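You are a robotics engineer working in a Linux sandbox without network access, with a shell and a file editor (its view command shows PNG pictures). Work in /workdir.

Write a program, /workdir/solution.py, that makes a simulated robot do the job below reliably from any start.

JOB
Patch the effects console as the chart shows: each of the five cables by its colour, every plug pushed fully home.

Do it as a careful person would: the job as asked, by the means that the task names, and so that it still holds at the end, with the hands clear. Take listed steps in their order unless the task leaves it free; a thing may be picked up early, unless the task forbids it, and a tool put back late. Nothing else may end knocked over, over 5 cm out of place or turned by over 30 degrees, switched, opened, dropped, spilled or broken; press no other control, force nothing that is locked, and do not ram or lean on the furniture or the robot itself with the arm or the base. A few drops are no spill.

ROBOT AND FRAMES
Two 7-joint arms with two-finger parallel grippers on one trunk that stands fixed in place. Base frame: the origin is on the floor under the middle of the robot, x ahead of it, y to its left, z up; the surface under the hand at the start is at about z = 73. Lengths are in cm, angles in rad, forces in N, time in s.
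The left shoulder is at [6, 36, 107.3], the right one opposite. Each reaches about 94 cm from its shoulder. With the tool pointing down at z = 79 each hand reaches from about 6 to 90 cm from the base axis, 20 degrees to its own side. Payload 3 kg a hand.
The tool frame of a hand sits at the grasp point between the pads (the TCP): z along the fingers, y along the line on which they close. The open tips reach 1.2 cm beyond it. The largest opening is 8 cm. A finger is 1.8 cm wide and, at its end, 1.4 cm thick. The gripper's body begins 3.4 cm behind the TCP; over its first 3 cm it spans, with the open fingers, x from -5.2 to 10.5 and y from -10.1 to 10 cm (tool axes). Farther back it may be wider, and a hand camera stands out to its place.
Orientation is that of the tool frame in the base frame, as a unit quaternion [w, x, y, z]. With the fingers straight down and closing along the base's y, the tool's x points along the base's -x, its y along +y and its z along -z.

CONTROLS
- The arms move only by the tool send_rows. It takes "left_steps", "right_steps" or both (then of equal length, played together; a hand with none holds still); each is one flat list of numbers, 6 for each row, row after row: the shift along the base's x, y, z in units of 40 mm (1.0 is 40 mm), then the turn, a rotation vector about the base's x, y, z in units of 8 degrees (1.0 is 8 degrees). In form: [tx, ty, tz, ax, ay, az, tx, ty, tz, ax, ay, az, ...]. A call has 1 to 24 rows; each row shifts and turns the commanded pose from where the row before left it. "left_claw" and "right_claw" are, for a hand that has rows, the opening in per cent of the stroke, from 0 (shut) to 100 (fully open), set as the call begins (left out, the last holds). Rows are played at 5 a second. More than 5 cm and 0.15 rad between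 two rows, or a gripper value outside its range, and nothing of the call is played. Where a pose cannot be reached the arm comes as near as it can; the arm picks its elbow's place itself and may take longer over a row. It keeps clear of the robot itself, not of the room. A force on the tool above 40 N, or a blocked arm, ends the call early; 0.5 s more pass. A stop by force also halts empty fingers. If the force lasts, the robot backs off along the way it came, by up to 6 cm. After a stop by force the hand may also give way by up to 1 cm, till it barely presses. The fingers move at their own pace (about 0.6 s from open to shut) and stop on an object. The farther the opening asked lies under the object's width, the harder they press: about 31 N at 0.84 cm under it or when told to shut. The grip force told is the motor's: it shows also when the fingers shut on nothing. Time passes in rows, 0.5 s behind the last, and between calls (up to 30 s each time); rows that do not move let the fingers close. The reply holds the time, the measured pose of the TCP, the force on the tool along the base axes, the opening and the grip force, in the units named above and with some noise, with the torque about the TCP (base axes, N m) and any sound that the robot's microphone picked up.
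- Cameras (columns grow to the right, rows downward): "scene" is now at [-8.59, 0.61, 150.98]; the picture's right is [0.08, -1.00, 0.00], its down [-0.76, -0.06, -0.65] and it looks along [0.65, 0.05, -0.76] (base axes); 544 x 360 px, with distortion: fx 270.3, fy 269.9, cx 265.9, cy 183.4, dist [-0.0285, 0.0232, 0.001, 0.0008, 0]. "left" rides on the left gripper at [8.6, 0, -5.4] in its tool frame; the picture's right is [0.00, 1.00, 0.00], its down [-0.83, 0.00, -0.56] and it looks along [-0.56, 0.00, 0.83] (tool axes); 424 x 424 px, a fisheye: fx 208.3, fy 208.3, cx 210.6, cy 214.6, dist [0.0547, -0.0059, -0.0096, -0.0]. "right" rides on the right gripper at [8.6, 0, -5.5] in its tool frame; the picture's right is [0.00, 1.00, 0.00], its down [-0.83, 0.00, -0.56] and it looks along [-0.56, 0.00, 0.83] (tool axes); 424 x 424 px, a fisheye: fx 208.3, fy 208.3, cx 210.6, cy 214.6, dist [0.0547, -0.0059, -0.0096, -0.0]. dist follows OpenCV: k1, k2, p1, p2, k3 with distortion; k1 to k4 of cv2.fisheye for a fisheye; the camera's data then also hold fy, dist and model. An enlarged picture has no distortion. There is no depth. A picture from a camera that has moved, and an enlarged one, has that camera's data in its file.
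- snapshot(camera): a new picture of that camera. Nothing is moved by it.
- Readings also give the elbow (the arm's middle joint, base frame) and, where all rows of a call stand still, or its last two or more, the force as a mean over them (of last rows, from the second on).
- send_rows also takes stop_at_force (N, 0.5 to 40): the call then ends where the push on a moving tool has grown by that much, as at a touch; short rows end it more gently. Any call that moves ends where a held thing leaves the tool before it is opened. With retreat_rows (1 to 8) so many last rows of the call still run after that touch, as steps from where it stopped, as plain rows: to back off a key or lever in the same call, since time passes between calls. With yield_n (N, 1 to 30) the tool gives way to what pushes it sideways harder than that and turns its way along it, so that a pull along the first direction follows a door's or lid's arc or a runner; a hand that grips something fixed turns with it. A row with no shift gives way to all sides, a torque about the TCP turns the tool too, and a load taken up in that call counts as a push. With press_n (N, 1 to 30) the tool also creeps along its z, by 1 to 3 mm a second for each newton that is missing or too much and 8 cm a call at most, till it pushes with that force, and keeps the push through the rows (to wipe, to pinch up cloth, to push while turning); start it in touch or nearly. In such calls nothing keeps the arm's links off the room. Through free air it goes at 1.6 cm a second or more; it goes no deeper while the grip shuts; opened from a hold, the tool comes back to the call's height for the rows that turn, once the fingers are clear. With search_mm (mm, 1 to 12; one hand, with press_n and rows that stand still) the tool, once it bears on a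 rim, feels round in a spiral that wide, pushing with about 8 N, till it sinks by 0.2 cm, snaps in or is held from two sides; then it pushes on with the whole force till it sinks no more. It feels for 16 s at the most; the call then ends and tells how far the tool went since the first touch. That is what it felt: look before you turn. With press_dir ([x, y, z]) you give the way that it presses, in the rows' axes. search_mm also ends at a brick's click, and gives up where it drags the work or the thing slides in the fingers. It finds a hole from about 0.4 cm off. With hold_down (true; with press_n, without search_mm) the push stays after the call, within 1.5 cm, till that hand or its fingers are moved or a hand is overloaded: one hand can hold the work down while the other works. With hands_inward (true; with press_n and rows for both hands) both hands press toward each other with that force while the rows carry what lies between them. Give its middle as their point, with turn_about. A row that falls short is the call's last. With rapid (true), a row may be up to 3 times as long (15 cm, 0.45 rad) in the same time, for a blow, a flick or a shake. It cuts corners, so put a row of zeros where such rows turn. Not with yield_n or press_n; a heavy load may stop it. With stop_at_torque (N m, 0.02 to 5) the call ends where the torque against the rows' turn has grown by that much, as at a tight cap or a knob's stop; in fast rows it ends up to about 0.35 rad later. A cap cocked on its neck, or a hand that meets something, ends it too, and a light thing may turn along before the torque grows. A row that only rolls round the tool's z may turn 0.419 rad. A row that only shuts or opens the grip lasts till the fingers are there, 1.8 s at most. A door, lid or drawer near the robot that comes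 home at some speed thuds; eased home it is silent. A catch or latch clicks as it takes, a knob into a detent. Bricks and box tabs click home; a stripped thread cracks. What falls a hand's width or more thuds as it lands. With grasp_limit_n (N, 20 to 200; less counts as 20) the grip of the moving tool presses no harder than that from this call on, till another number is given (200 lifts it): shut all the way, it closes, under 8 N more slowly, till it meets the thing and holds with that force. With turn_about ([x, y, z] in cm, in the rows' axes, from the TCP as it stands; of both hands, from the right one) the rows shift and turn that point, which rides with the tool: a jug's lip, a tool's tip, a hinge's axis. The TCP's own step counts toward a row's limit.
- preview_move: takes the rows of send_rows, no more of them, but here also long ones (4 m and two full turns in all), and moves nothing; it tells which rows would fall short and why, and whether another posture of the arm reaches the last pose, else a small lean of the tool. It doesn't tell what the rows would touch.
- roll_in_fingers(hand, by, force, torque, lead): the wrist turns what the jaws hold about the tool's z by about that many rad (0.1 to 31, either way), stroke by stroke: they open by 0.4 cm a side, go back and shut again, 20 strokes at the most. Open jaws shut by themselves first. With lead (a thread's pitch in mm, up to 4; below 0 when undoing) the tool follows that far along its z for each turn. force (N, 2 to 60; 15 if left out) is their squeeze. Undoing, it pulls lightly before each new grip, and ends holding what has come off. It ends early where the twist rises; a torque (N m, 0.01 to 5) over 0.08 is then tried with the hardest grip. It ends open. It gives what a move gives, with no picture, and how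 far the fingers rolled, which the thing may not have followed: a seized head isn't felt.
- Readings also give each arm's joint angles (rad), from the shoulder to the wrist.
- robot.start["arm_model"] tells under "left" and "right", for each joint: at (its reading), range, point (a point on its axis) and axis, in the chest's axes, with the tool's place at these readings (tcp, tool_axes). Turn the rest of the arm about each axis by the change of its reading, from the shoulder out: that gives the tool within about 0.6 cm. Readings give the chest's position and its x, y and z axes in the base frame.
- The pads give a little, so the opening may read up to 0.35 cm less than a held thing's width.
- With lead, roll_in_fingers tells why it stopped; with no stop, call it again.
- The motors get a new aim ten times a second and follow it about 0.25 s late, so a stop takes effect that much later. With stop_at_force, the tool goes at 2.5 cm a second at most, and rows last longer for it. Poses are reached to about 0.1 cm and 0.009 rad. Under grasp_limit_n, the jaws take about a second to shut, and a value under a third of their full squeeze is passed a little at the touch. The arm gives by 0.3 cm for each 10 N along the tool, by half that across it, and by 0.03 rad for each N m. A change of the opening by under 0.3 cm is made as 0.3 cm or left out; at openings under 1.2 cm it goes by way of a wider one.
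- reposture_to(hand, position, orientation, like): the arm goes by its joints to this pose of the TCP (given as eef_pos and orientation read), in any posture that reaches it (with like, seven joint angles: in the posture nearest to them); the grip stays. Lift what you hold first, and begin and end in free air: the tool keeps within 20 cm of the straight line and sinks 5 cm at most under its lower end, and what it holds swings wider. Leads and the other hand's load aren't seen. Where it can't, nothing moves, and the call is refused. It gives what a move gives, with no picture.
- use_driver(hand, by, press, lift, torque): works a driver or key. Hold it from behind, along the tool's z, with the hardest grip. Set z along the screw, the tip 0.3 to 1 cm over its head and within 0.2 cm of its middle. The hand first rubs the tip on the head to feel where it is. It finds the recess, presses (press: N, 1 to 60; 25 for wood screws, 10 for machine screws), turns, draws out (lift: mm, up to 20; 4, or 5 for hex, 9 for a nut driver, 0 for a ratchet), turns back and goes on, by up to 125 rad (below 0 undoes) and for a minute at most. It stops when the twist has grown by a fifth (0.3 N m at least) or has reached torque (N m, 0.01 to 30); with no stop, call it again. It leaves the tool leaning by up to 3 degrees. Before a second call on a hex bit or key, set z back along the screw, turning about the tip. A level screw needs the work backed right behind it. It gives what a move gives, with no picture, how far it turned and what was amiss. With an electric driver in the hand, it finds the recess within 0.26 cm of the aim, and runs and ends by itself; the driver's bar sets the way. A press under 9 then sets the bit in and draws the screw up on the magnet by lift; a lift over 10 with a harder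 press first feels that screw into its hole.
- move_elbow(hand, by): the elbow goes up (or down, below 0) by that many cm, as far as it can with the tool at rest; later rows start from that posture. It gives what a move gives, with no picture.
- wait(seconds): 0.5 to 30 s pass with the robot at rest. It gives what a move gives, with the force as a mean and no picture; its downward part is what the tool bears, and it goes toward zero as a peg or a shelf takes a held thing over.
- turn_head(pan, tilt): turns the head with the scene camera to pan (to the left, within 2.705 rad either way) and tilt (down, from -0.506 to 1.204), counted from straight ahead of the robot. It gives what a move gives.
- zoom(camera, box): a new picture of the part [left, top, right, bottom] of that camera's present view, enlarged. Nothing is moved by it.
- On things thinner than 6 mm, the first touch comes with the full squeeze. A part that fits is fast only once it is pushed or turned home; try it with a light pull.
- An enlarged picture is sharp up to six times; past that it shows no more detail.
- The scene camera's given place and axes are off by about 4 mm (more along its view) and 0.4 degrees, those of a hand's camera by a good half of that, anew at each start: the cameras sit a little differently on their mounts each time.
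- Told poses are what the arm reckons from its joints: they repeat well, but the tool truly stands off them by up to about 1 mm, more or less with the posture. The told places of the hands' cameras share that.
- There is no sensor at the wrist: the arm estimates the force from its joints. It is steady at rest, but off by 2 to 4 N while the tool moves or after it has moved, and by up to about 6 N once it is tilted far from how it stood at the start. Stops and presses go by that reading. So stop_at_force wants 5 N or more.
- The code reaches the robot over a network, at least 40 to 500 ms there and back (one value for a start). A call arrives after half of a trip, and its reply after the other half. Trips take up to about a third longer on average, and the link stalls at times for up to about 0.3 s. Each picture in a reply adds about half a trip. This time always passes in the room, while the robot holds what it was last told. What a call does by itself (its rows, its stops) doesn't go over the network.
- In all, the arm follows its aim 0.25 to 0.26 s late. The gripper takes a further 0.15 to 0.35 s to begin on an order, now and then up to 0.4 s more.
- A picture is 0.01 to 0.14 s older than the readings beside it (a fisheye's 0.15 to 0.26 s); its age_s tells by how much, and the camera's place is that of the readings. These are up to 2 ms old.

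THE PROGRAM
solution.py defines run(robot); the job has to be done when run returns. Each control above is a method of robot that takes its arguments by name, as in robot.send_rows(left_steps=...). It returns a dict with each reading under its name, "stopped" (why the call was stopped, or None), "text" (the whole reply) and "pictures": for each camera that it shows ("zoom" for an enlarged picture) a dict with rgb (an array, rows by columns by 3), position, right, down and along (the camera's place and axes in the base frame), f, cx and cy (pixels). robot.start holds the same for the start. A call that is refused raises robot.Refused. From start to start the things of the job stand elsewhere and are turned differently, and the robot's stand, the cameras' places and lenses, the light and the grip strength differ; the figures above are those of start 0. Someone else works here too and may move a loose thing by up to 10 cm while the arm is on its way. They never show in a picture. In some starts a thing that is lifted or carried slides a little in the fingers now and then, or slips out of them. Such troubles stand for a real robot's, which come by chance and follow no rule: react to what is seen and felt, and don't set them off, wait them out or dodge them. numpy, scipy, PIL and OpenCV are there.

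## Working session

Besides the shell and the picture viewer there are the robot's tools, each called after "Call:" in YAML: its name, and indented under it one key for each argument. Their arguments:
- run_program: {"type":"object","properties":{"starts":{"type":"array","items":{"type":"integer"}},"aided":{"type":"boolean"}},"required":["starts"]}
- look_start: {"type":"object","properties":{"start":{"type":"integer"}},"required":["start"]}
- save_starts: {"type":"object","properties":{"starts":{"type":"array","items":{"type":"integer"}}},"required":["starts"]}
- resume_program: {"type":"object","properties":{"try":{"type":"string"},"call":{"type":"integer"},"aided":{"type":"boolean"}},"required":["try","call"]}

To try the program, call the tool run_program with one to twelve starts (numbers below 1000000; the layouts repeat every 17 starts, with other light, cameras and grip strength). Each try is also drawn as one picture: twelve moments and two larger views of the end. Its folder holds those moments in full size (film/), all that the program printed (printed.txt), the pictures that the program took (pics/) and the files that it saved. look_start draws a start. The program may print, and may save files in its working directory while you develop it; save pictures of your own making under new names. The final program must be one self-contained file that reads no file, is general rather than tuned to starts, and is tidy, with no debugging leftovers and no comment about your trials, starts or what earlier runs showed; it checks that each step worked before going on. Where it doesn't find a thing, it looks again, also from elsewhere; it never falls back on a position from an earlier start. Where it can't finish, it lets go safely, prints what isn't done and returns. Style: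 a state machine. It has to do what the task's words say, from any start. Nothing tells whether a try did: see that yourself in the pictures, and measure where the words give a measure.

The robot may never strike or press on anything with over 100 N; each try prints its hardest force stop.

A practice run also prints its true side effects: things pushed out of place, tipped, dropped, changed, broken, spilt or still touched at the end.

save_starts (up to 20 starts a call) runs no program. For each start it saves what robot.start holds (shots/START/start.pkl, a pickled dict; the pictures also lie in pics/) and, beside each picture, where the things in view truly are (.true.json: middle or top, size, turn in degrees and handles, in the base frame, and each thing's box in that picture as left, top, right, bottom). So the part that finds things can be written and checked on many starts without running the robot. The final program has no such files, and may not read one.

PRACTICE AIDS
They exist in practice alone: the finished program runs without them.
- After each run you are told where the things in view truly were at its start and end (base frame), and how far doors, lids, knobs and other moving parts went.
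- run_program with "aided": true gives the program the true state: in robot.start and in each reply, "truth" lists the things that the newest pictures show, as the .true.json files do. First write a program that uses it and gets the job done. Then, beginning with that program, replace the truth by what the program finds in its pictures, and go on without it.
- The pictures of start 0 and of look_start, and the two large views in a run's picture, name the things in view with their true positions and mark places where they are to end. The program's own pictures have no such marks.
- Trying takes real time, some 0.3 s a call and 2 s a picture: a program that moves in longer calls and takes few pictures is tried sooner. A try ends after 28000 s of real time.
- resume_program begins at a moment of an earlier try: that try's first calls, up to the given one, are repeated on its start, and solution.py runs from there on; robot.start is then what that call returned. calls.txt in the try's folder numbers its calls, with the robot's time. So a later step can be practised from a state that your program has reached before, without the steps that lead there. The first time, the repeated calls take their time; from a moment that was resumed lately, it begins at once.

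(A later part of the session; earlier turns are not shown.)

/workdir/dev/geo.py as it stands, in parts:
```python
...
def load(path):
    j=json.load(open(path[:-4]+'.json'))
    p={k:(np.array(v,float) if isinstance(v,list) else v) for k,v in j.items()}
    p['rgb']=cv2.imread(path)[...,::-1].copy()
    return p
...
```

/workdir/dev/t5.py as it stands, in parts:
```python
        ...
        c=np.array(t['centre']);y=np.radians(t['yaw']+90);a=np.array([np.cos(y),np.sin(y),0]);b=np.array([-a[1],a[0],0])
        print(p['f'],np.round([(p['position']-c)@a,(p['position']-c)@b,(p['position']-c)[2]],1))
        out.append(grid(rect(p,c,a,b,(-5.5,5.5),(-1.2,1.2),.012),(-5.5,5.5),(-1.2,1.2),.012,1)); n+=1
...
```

View /workdir/dev/a.png

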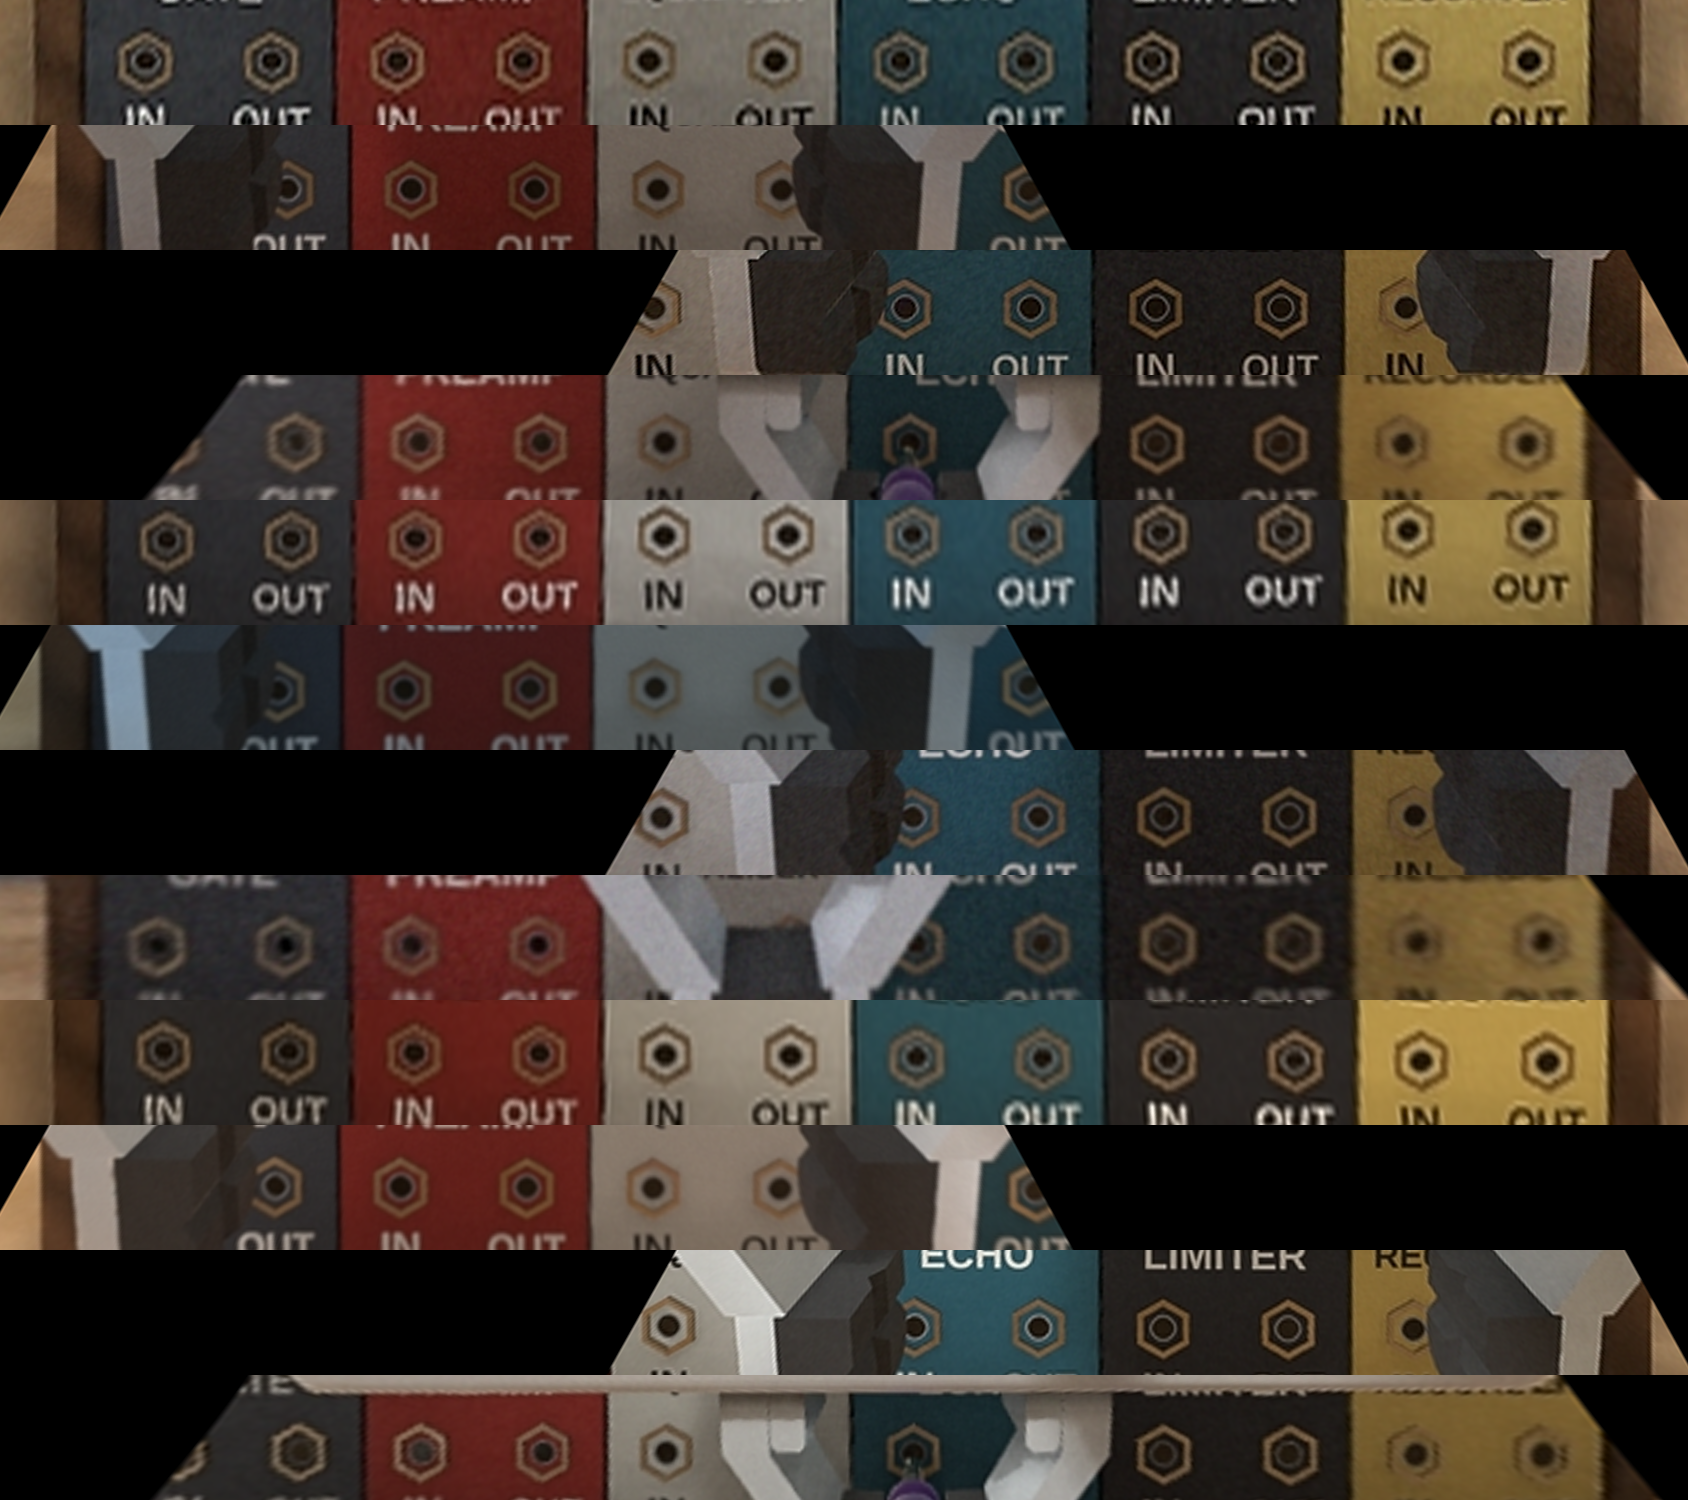

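```bash
mkdir -p /workdir/src; cd /workdir; cat > src/a_base.py <<'E'
"""Patch the effects console as its chart shows.

The head camera finds the console, reads the chart and surveys the cables. Cables that lie
where the next one is to hang are moved aside, so that none ends up under another. A plug is
then taken from the table, aimed at its socket with the hand camera and pushed home while the
other hand holds the console down. The table is surveyed anew after every move.

Lengths are in cm, angles in rad, forces in N. Places near the console are given as
(u, d): u along its face to the robot's right, d in front of its face.
"""
import itertools
from dataclasses import dataclass, replace

import cv2
import numpy as np
from scipy import ndimage, optimize
from scipy.spatial import cKDTree
from scipy.spatial.transform import Rotation

UP = np.array([0.0, 0.0, 1.0])
DEGREE = np.pi / 180
TABLE = 73.0

# The console: six modules side by side with two sockets each.
MODULE_RGB = np.array([(72, 78, 92), (175, 45, 42), (185, 185, 180),
                       (40, 115, 135), (42, 42, 48), (215, 185, 85)], np.float32)
SOCKET_U = np.arange(12) * 4.0 - 22.0
SOCKET_Z = TABLE + 4.0
CONSOLE_HALF_WIDTH = 25.6
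CONSOLE_DEPTH = 10.4
CONSOLE_TOP = TABLE + 7.4
WALL_D = -13.5

# A plug, measured along its axis from its middle.
PLUG_RADIUS = 0.7
PLUG_REAR = -4.1
PLUG_BAND = (-2.13, -1.1)
PLUG_SHOULDER = 1.55
PLUG_TIP = 4.0
CABLE_RADIUS = 0.25
CABLE_LENGTH = 33.5

# How each colour differs from the table's wood, as logarithms: red over green, blue over
# green, brightness. Such ratios do not depend on the light or on a camera's colour cast.
TINTS = {"red": (0.9, 0.2, -0.4), "white": (-0.2, 0.27, 0.55), "green": (-1.0, -0.21, -0.34),
         "purple": (0.28, 1.02, -0.16), "orange": (0.37, -0.74, -0.15)}
CHART_HUES = {"red": 0, "orange": 30, "green": 132, "purple": 272}


# ---------------------------------------------------------------------------------- geometry

def unit(heading):
    """The level direction(s) with the given heading(s)."""
    heading = np.asarray(heading, float)
    return np.stack([np.cos(heading), np.sin(heading), np.zeros_like(heading)], -1)


def wrap(angle):
    return (angle + np.pi) % (2 * np.pi) - np.pi


def at_height(point, z):
    return np.array([point[0], point[1], z])


def apart(a, b):
    """Distance seen from above."""
    return np.linalg.norm(np.asarray(a)[..., :2] - np.asarray(b)[..., :2], axis=-1)


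def span(low, high, step):
    return np.arange(low, high + step / 2, step)


def combinations(*axes):
    """All combinations of the given values, one flat array for each axis."""
    return [a.ravel() for a in np.meshgrid(*axes, indexing="ij")]


def lay_out(origins, headings, pattern):
    """The pattern's (ahead, left) points as they lie around each origin and heading."""
    pattern = np.asarray(pattern, float)
    ahead, left = unit(headings)[..., None, :], unit(np.add(headings, np.pi / 2))[..., None, :]
    return np.asarray(origins)[..., None, :] + pattern[:, :1] * ahead + pattern[:, 1:] * left


def patch(ahead, left):
    return list(itertools.product(ahead, left))


def box_distance(x, y, x_range, y_range):
    """Distance from a rectangle, negative inside."""
    dx = np.maximum(x_range[0] - x, x - x_range[1])
    dy = np.maximum(y_range[0] - y, y - y_range[1])
    return np.hypot(np.maximum(dx, 0), np.maximum(dy, 0)) + np.minimum(np.maximum(dx, dy), 0)


def ramp(value, zero, one):
    return np.clip((value - zero) / (one - zero), 0, 1)


def look_up(image, columns, rows, border=cv2.BORDER_REPLICATE):
    """The image's values between its pixels."""
    shape = np.shape(columns)
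    width = shape[-1] if len(shape) > 1 else 1
    maps = [np.asarray(a, np.float32).reshape(-1, width) for a in (columns, rows)]
    parts = [cv2.remap(image, maps[0][k:k + 30000], maps[1][k:k + 30000], cv2.INTER_LINEAR,
                       borderMode=border) for k in range(0, len(maps[0]), 30000)]
    return np.concatenate(parts).reshape(shape + image.shape[2:])


def blur(image, sigma):
    return cv2.GaussianBlur(np.asarray(image, np.float32), (0, 0), sigma)


class Camera:
    """One picture together with the place and lens that it was taken with."""

    def __init__(self, picture, shift=0.0):
        self.data = picture
        self.rgb = np.asarray(picture["rgb"], np.float32)
        self.position = np.asarray(picture["position"], float) + shift
        self.axes = np.array([picture["right"], picture["down"], picture["along"]], float)
        self.fisheye = picture.get("model") == "fisheye"

    def project(self, points):
        x, y, z = np.moveaxis((np.asarray(points) - self.position) @ self.axes.T, -1, 0)
        k = self.data.get("dist")
        if self.fisheye:
            radius = np.hypot(x, y) + 1e-9
            angle = np.arctan2(radius, z)
            scale = angle * np.polyval([*k[::-1], 1], angle ** 2) / radius
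            a, b = x * scale, y * scale
        else:
            a, b = x / np.maximum(z, 1e-3), y / np.maximum(z, 1e-3)
            if k is not None:
                r2 = a * a + b * b
                scale = np.polyval([k[4], k[1], k[0], 1], r2)
                a, b = (a * scale + 2 * k[2] * a * b + k[3] * (r2 + 2 * a * a),
                        b * scale + 2 * k[3] * a * b + k[2] * (r2 + 2 * b * b))
        f = self.data["f"]
        return self.data["cx"] + f * a, self.data["cy"] + self.data.get("fy", f) * b

    def sample(self, points, image=None):
        return look_up(self.rgb if image is None else image, *self.project(points))

    def margin(self, points):
        """How many pixels inside the picture the points lie."""
        columns, rows = self.project(points)
        height, width = self.rgb.shape[:2]
        if self.fisheye:
            return 0.5 * width - 3 - np.hypot(columns - width / 2, rows - height / 2)
        return -box_distance(columns, rows, (1, width - 2), (1, height - 2))

    def behind_fingers(self, points):
        """Which points a hand's camera may have its own gripper in front of."""
        x, y, z = np.moveaxis((np.asarray(points) - self.position) @ self.axes.T, -1, 0)
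        return self.fisheye & ((y > 0.65 * z) | ((y > 0.19 * z) & (np.abs(x) < 0.6 * z)))

    def cast(self, points, origin, normal):
        """Where the lines of sight through the points meet a plane."""
        rays = np.asarray(points) - self.position
        reach = np.sum((origin - self.position) * normal, -1) / np.sum(rays * normal, -1)
        return self.position + rays * reach[..., None]

    def box_around(self, points):
        columns, rows = self.project(points)
        height, width = self.rgb.shape[:2]
        left, top = np.clip(columns.min(), 0, width - 40), np.clip(rows.min(), 0, height - 40)
        right = np.clip(columns.max(), left + 30, width - 1)
        bottom = np.clip(rows.max(), top + 30, height - 1)
        return [int(left), int(top), int(right) + 1, int(bottom) + 1]


@dataclass(frozen=True, eq=False)
class Console:
    """The console's pose: the middle of its row of sockets and the way that plugs go in."""
    origin: np.ndarray
    heading: float

    @property
    def inward(self):
        return unit(self.heading)

    @property
    def right(self):
        return unit(self.heading - np.pi / 2)

    def point(self, u, d, z=None):
        u, d = np.asarray(u, float)[..., None], np.asarray(d, float)[..., None]
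        rise = 0.0 if z is None else np.asarray(z, float)[..., None] - self.origin[2]
        return self.origin + u * self.right - d * self.inward + rise * UP

    def socket(self, index, d=0.0):
        return self.point(SOCKET_U[index], d)

    def local(self, points):
        offset = np.asarray(points) - self.origin
        return offset @ self.right, -(offset @ self.inward)

    def distance(self, points):
        return box_distance(*self.local(points), (-CONSOLE_HALF_WIDTH, CONSOLE_HALF_WIDTH),
                            (-CONSOLE_DEPTH, 0))

    def moved(self, u, d, turn, rise=0.0):
        return Console(self.point(u, d) + rise * UP, self.heading + turn)


E
cat > src/b_console.py <<'E'
# ------------------------------------------------------------------ seeing console and chart

def opponent_colours(rgb):
    red, green, blue = np.moveaxis(rgb, -1, 0)
    return np.stack([(red + green + blue) / 6, red - green, (red + green) / 2 - blue],
                    -1).astype(np.float32)


def best_match(rgb, template):
    scores = cv2.matchTemplate(opponent_colours(rgb), opponent_colours(template),
                               cv2.TM_CCOEFF_NORMED)
    row, column = np.unravel_index(scores.argmax(), scores.shape)
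    return scores[row, column], row, column


def find_console(camera):
    """The console's rough pose, from the row of module colours on its face and top."""
    step = 0.5
    ahead, right = np.meshgrid(span(45, 105, step), span(-70, 70, step), indexing="ij")
    template = np.tile(np.repeat(MODULE_RGB, 16, 0), (32, 1, 1))
    template[:12] *= 0.7
    best_score, best = 0.6, None
    for heading in span(-40, 40, 2) * DEGREE:
        frame = Console(SOCKET_Z * UP, heading)
        points = frame.point(right, -ahead, CONSOLE_TOP - 0.4)
        score, row, column = best_match(camera.sample(points), template)
        if score > best_score:
            best_score = score
            best = frame.moved(right[row, column] + 23.75, -ahead[row, column] - 5.75, 0)
    return best


class SocketMap:
    """How much each place on the console's face looks like a hexagon ring round a dark hole."""
    STEP = 0.07

    def __init__(self, camera, console, half_height):
        self.console = console
        self.us, self.zs = span(-29, 29, self.STEP), span(-half_height, half_height, self.STEP)
        u, z = np.meshgrid(self.us, self.zs)
        points = console.point(u, 0, console.origin[2] + z)
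        face = np.sqrt(camera.sample(points))
        x, y = np.meshgrid(*[span(-1.19, 1.19, self.STEP)] * 2)
        hexagon = np.maximum(np.abs(x), np.abs(x) / 2 + np.abs(y) * np.sqrt(0.75))
        inside = np.hypot(x, y) < 1.2
        parts = [inside, blur((hexagon > 0.62) & (hexagon < 0.83), 0.9) * inside,
                 blur(np.hypot(x, y) < 0.35, 0.9)]
        basis = np.linalg.qr(np.stack([p.ravel() for p in parts], 1).astype(float))[0]
        mean, ring, hole = [cv2.filter2D(face, -1, b.reshape(x.shape).astype(np.float32))
                            for b in basis.T]
        spread = cv2.filter2D(face ** 2, -1, inside.astype(np.float32)) - mean ** 2
        self.score = (ring ** 2 + hole ** 2).sum(-1) / (spread.sum(-1) + 0.05 * inside.sum())
        self.score *= camera.margin(points) > 3

    def pixels(self, points):
        u, _ = self.console.local(points)
        z = points[..., 2] - self.console.origin[2]
        return (u - self.us[0]) / self.STEP, (z - self.zs[0]) / self.STEP

    def peak(self, index, radius):
        """The best place within the radius of a socket's expected place, and its score."""
        columns, rows = np.meshgrid(np.arange(len(self.us)), np.arange(len(self.zs)))
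        column, row = self.pixels(self.console.socket(index))
        near = np.hypot(columns - column, rows - row) * self.STEP < radius
        row, column = np.unravel_index((self.score * near).argmax(), near.shape)
        best = self.score[row, column]
        around = np.hypot(columns - column, rows - row) < 3.5
        weight = np.maximum(self.score[around] - 0.75 * best, 0) + 1e-9
        u = np.average(self.us[columns[around]], weights=weight)
        z = np.average(self.zs[rows[around]], weights=weight)
        return self.console.point(u, 0, self.console.origin[2] + z), best


def modules_agree(camera, console):
    """How well the colours between each pair of sockets match the row of modules."""
    u, z = np.meshgrid(span(-23, 23, 2), span(-1, 1, 0.5))
    points = console.point(u, 0, console.origin[2] + z)
    seen = (camera.margin(points) > 0).all(0)
    if seen.sum() < 6:
        return 0.0
    colours = opponent_colours(np.median(camera.sample(points), 0))[seen]
    model = opponent_colours(np.repeat(MODULE_RGB, 4, 0))[seen]
    colours, model = colours - colours.mean(0), model - model.mean(0)
    return np.sum(colours * model) / (np.linalg.norm(colours) * np.linalg.norm(model) + 1e-6)


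def fit_console(camera, guess, search, height_leeway=0.01):
    """The console's exact pose from its sockets, within `search` of the guess, or None."""
    rough = SocketMap(camera, guess, search + 2.5)
    u, d, turn = combinations(span(-search, search, 0.2), span(-search, search, 0.2),
                              span(-2, 2, 0.2) * search * DEGREE)
    sockets = lay_out(guess.point(u, d), guess.heading + turn, patch([0], -SOCKET_U))
    places = rough.pixels(camera.cast(sockets, guess.origin, guess.inward))
    scores = look_up(blur(cv2.dilate(rough.score ** 2, np.ones((3, 3))), 1.5), *places,
                     cv2.BORDER_CONSTANT).sum(1)
    best = scores.argmax()
    start = guess.moved(u[best], d[best], turn[best])
    start = max((start.moved(shift, 0, 0) for shift in (0, -4, 4, -8, 8)),
                key=lambda console: modules_agree(camera, console))
    if modules_agree(camera, start) < 0.6:
        return None

    fine = SocketMap(camera, start, 2.0)
    peaks = [fine.peak(index, 0.5) for index in range(len(SOCKET_U))]
    found = [index for index, (_, score) in enumerate(peaks) if score > 0.3]
    if len(found) < 3:
        return None
    sights = np.array([peaks[index][0] for index in found])
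    trust = np.array([peaks[index][1] for index in found])[:, None] / 0.03

    def misses(change):
        console = start.moved(*change)
        return camera.cast(sights, console.origin, console.inward) - console.socket(found)

    def residuals(change):
        height = start.origin[2] + change[3] - SOCKET_Z
        return np.r_[(misses(change) * trust).ravel(), change[2] / DEGREE, height / height_leeway]

    change = optimize.least_squares(residuals, np.zeros(4), loss="cauchy",
                                    x_scale=[1, 1, 0.05, 1]).x
    agreeing = np.linalg.norm(misses(change), axis=1) < 0.2
    return start.moved(*change) if agreeing.sum() >= 3 else None


def read_chart(camera, console):
    """For each colour the two sockets that its arc joins in the chart's drawing, or None."""
    step = 0.1
    u, z = np.meshgrid(span(-42, 42, step), span(CONSOLE_TOP + 8, CONSOLE_TOP + 50, step)[::-1])
    wall = camera.sample(console.point(u, WALL_D, z))
    small = cv2.resize(wall, None, fx=0.25, fy=0.25, interpolation=cv2.INTER_AREA)
    matches = []
    for module in range(12, 24):
        strip = np.tile(np.repeat(MODULE_RGB, module, 0), (module, 1, 1))
        framed = np.pad(strip, ((0, 4), (2, 2), (0, 0)), constant_values=215)
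        matches.append((*best_match(small, framed), module))
    score, row, column, module = max(matches)
    if score < 0.6:
        return None
    size = 4 * module
    centres = np.stack([4 * (column + 2) + (np.arange(12) + 0.5) * size / 2,
                        np.full(12, 4 * row + 0.78 * size)], 1)

    value = wall.max(-1)
    dot = 0.075 * size
    dots = blur(value, 1.6 * dot) - blur(value, 0.6 * dot)
    dots = dots / (blur(value, 1.6 * dot) + 20) * ramp(blur(value, 0.5 * dot), 130, 70)
    shifts = np.stack(combinations(span(-0.2, 0.2, 0.02), span(-0.25, 0.25, 0.02),
                                   span(-0.3, 0.3, 0.03), span(-0.3, 0.3, 0.03)), 1) * size
    rows = centres + shifts[:, None, :2] + shifts[:, None, 2:] * np.linspace(-1, 1, 12)[:, None]
    centres = rows[look_up(dots, rows[..., 0], rows[..., 1]).sum(1).argmax()]

    x, y = np.meshgrid(span(-0.2, 0.2, 0.01) * size, span(0.29, 0.37, 0.02) * size)
    below = look_up(wall, centres[:, :1] + x.ravel(), centres[:, 1:] + y.ravel())
    below = np.clip(below / np.median(below.reshape(-1, 3), 0), 0, 1.5).astype(np.float32)
    hue, saturation, brightness = np.moveaxis(cv2.cvtColor(below, cv2.COLOR_RGB2HSV), -1, 0)
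    shares = {colour: np.mean((np.abs(wrap((hue - own) * DEGREE)) < 15 * DEGREE
                               + 15 * DEGREE * (own > 60)) & (saturation > 0.45), 1)
              for colour, own in CHART_HUES.items()}
    coloured = np.max(list(shares.values()), 0) > 0.06
    shares["white"] = np.mean(brightness < 0.85, 1) * ~coloured
    chart = {}
    for colour, share in shares.items():
        order = np.argsort(-share)
        if share[order[1]] < 0.05 or share[order[2]] > 0.5 * share[order[1]]:
            return None
        chart[colour] = tuple(sorted(int(index) for index in order[:2]))
    return chart if len(set(sum(chart.values(), ()))) == 2 * len(chart) else None


E
cat > dev/t7.py <<'E'
import pickle,glob,time
exec(open('src/a_base.py').read()+open('src/b_console.py').read())
rng=np.random.default_rng(0)
for run in sorted(glob.glob('runs/007*')):
    L=pickle.load(open(run+'/log.pkl','rb'))
    m=[e for e in L if e['tag']=='move'][0]; true=Console(m['face'],m['cy'])
    def err(c):
        if c is None: return 'None'
        u,d=true.local(c.origin); return f"({u:.2f},{d:.2f},{c.origin[2]-77:.2f},{(c.heading-true.heading)/DEGREE:.1f})"
    t=time.time(); c=find_console(Camera(L[0]['pic'])); t1=time.time()
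    f=fit_console(Camera(L[2]['pic']),c,2.4); t2=time.time()
    ch=read_chart(Camera(L[1]['pic']),f); t3=time.time()
    print(run[5:],err(c),err(f),ch,np.round([t1-t,t2-t1,t3-t2],1))
    o=[]
    for k in (3,6,31,33):
        g=true.moved(*rng.uniform(-1,1,2),rng.uniform(-1,1)*DEGREE)
        o.append(L[k]['cam'][0]+err(fit_console(Camera(L[k]['pic']),g,1.6,.25)))
    print('    ',*o)
E
python dev/t7.py
```

```text
007_start0 (-0.34,-0.09,0.00,0.0) (-0.20,-0.03,0.00,0.1) {'red': (0, 3), 'orange': (7, 10), 'green': (5, 8), 'purple': (6, 9), 'white': (1, 4)} [0.3 0.1 0.2]
     l(0.10,-0.24,-0.18,0.1) r(-0.03,-0.00,0.13,0.1) l(0.10,-0.07,-0.25,0.4) l(0.09,-0.22,-0.24,-0.1)
007_start13 (-0.63,-1.43,0.00,-2.0) (-0.28,-0.91,0.00,-0.6) {'red': (0, 3), 'orange': (7, 10), 'green': (5, 8), 'purple': (6, 9), 'white': (1, 4)} [0.2 0.1 0.2]
     l(0.06,0.20,0.17,0.2) rNone l(0.08,0.34,0.13,-0.2) l(0.05,0.35,0.09,-0.3)
007_start14 (0.36,-0.77,0.00,0.0) (0.43,-0.71,0.00,-0.2) {'red': (0, 3), 'orange': (7, 10), 'green': (5, 8), 'purple': (6, 9), 'white': (1, 4)} [0.2 0.1 0.2]
     l(0.14,-0.10,-0.00,0.2) r(-0.01,0.28,-0.16,-0.4) r(0.05,0.30,-0.20,-0.1) r(0.04,0.35,-0.28,-0.2)
007_start2 (-0.12,-0.95,0.00,-1.0) (0.32,-0.89,0.00,0.5) {'red': (0, 3), 'orange': (7, 10), 'green': (5, 8), 'purple': (6, 9), 'white': (1, 4)} [0.2 0.1 0.2]
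     l(-0.05,-0.05,0.00,0.7) r(0.24,0.08,-0.10,0.1) r(0.30,0.16,-0.14,0.3) r(0.26,0.15,-0.13,0.3)
007_start7 (0.53,-1.19,0.00,0.0) (0.74,-1.54,0.00,-0.1) {'red': (0, 3), 'orange': (7, 10), 'green': (5, 8), 'purple': (6, 9), 'white': (1, 4)} [0.2 0.1 0.2]
     l(-0.11,-0.27,-0.15,0.4) r(0.26,0.44,0.33,0.8) r(0.11,-0.07,0.24,2.2) r(0.26,0.35,0.33,1.0)
007_start9 (0.26,0.23,0.00,-3.0) (0.31,-0.19,0.00,-0.5) {'red': (0, 3), 'orange': (7, 10), 'green': (5, 8), 'purple': (6, 9), 'white': (1, 4)} [0.2 0.1 0.2]
     l(-0.15,0.25,0.10,-0.4) rNone r(-0.10,0.93,-0.37,1.7) r(0.18,-0.07,-0.54,-0.4)
```

```bash
cd /workdir; ls; ls src dev runs | head -120; cat src/a_base.py
```

```text
dev
pics
runs
shots
solution.py
src
start0
dev:
a.png
b.png
con.py
exp7.py
geo.py
lib0.py
m.py
m0.png
m1.png
m2.png
mont.py
show.py
t1.py
t2.py
t3.py
t4.py
t5.py
t6.py
t7.py

runs:
002_start0
003_start0
004_start0
005_start0
005_start3
006_start0
006_start13
006_start15
007_start0
007_start13
007_start14
007_start2
007_start7
007_start9
008_start0
008_start13
008_start14
008_start16
008_start2
008_start4
008_start7
008_start9

src:
a_base.py
b_console.py
"""Patch the effects console as its chart shows.

The head camera finds the console, reads the chart and surveys the cables. Cables that lie
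where the next one is to hang are moved aside, so that none ends up under another. A plug is
then taken from the table, aimed at its socket with the hand camera and pushed home while the
other hand holds the console down. The table is surveyed anew after every move.

Lengths are in cm, angles in rad, forces in N. Places near the console are given as
(u, d): u along its face to the robot's right, d in front of its face.
"""
import itertools
from dataclasses import dataclass, replace

import cv2
import numpy as np
from scipy import ndimage, optimize
from scipy.spatial import cKDTree
from scipy.spatial.transform import Rotation

UP = np.array([0.0, 0.0, 1.0])
DEGREE = np.pi / 180
TABLE = 73.0

# The console: six modules side by side with two sockets each.
MODULE_RGB = np.array([(72, 78, 92), (175, 45, 42), (185, 185, 180),
                       (40, 115, 135), (42, 42, 48), (215, 185, 85)], np.float32)
SOCKET_U = np.arange(12) * 4.0 - 22.0
SOCKET_Z = TABLE + 4.0
CONSOLE_HALF_WIDTH = 25.6
CONSOLE_DEPTH = 10.4
CONSOLE_TOP = TABLE + 7.4
WALL_D = -13.5

# A plug, measured along its axis from its middle.
PLUG_RADIUS = 0.7
PLUG_REAR = -4.1
PLUG_BAND = (-2.13, -1.1)
PLUG_SHOULDER = 1.55
PLUG_TIP = 4.0
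CABLE_RADIUS = 0.25
CABLE_LENGTH = 33.5

# How each colour differs from the table's wood, as logarithms: red over green, blue over
# green, brightness. Such ratios do not depend on the light or on a camera's colour cast.
TINTS = {"red": (0.9, 0.2, -0.4), "white": (-0.2, 0.27, 0.55), "green": (-1.0, -0.21, -0.34),
         "purple": (0.28, 1.02, -0.16), "orange": (0.37, -0.74, -0.15)}
CHART_HUES = {"red": 0, "orange": 30, "green": 132, "purple": 272}


# ---------------------------------------------------------------------------------- geometry

def unit(heading):
    """The level direction(s) with the given heading(s)."""
    heading = np.asarray(heading, float)
    return np.stack([np.cos(heading), np.sin(heading), np.zeros_like(heading)], -1)


def wrap(angle):
    return (angle + np.pi) % (2 * np.pi) - np.pi


def at_height(point, z):
    return np.array([point[0], point[1], z])


def apart(a, b):
    """Distance seen from above."""
    return np.linalg.norm(np.asarray(a)[..., :2] - np.asarray(b)[..., :2], axis=-1)


def span(low, high, step):
    return np.arange(low, high + step / 2, step)


def combinations(*axes):
    """All combinations of the given values, one flat array for each axis."""
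    return [a.ravel() for a in np.meshgrid(*axes, indexing="ij")]


def lay_out(origins, headings, pattern):
    """The pattern's (ahead, left) points as they lie around each origin and heading."""
    pattern = np.asarray(pattern, float)
    ahead, left = unit(headings)[..., None, :], unit(np.add(headings, np.pi / 2))[..., None, :]
    return np.asarray(origins)[..., None, :] + pattern[:, :1] * ahead + pattern[:, 1:] * left


def patch(ahead, left):
    return list(itertools.product(ahead, left))


def box_distance(x, y, x_range, y_range):
    """Distance from a rectangle, negative inside."""
    dx = np.maximum(x_range[0] - x, x - x_range[1])
    dy = np.maximum(y_range[0] - y, y - y_range[1])
    return np.hypot(np.maximum(dx, 0), np.maximum(dy, 0)) + np.minimum(np.maximum(dx, dy), 0)


def ramp(value, zero, one):
    return np.clip((value - zero) / (one - zero), 0, 1)


def look_up(image, columns, rows, border=cv2.BORDER_REPLICATE):
    """The image's values between its pixels."""
    shape = np.shape(columns)
    width = shape[-1] if len(shape) > 1 else 1
    maps = [np.asarray(a, np.float32).reshape(-1, width) for a in (columns, rows)]
    parts = [cv2.remap(image, maps[0][k:k + 30000], maps[1][k:k + 30000], cv2.INTER_LINEAR,
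                       borderMode=border) for k in range(0, len(maps[0]), 30000)]
    return np.concatenate(parts).reshape(shape + image.shape[2:])


def blur(image, sigma):
    return cv2.GaussianBlur(np.asarray(image, np.float32), (0, 0), sigma)


class Camera:
    """One picture together with the place and lens that it was taken with."""

    def __init__(self, picture, shift=0.0):
        self.data = picture
        self.rgb = np.asarray(picture["rgb"], np.float32)
        self.position = np.asarray(picture["position"], float) + shift
        self.axes = np.array([picture["right"], picture["down"], picture["along"]], float)
        self.fisheye = picture.get("model") == "fisheye"

    def project(self, points):
        x, y, z = np.moveaxis((np.asarray(points) - self.position) @ self.axes.T, -1, 0)
        k = self.data.get("dist")
        if self.fisheye:
            radius = np.hypot(x, y) + 1e-9
            angle = np.arctan2(radius, z)
            scale = angle * np.polyval([*k[::-1], 1], angle ** 2) / radius
            a, b = x * scale, y * scale
        else:
            a, b = x / np.maximum(z, 1e-3), y / np.maximum(z, 1e-3)
            if k is not None:
                r2 = a * a + b * b
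                scale = np.polyval([k[4], k[1], k[0], 1], r2)
                a, b = (a * scale + 2 * k[2] * a * b + k[3] * (r2 + 2 * a * a),
                        b * scale + 2 * k[3] * a * b + k[2] * (r2 + 2 * b * b))
        f = self.data["f"]
        return self.data["cx"] + f * a, self.data["cy"] + self.data.get("fy", f) * b

    def sample(self, points, image=None):
        return look_up(self.rgb if image is None else image, *self.project(points))

    def margin(self, points):
        """How many pixels inside the picture the points lie."""
        columns, rows = self.project(points)
        height, width = self.rgb.shape[:2]
        if self.fisheye:
            return 0.5 * width - 3 - np.hypot(columns - width / 2, rows - height / 2)
        return -box_distance(columns, rows, (1, width - 2), (1, height - 2))

    def behind_fingers(self, points):
        """Which points a hand's camera may have its own gripper in front of."""
        x, y, z = np.moveaxis((np.asarray(points) - self.position) @ self.axes.T, -1, 0)
        return self.fisheye & ((y > 0.65 * z) | ((y > 0.19 * z) & (np.abs(x) < 0.6 * z)))

    def cast(self, points, origin, normal):
        """Where the lines of sight through the points meet a plane."""
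        rays = np.asarray(points) - self.position
        reach = np.sum((origin - self.position) * normal, -1) / np.sum(rays * normal, -1)
        return self.position + rays * reach[..., None]

    def box_around(self, points):
        columns, rows = self.project(points)
        height, width = self.rgb.shape[:2]
        left, top = np.clip(columns.min(), 0, width - 40), np.clip(rows.min(), 0, height - 40)
        right = np.clip(columns.max(), left + 30, width - 1)
        bottom = np.clip(rows.max(), top + 30, height - 1)
        return [int(left), int(top), int(right) + 1, int(bottom) + 1]


@dataclass(frozen=True, eq=False)
class Console:
    """The console's pose: the middle of its row of sockets and the way that plugs go in."""
    origin: np.ndarray
    heading: float

    @property
    def inward(self):
        return unit(self.heading)

    @property
    def right(self):
        return unit(self.heading - np.pi / 2)

    def point(self, u, d, z=None):
        u, d = np.asarray(u, float)[..., None], np.asarray(d, float)[..., None]
        rise = 0.0 if z is None else np.asarray(z, float)[..., None] - self.origin[2]
        return self.origin + u * self.right - d * self.inward + rise * UP

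    def socket(self, index, d=0.0):
        return self.point(SOCKET_U[index], d)

    def local(self, points):
        offset = np.asarray(points) - self.origin
        return offset @ self.right, -(offset @ self.inward)

    def distance(self, points):
        return box_distance(*self.local(points), (-CONSOLE_HALF_WIDTH, CONSOLE_HALF_WIDTH),
                            (-CONSOLE_DEPTH, 0))

    def moved(self, u, d, turn, rise=0.0):
        return Console(self.point(u, d) + rise * UP, self.heading + turn)
```

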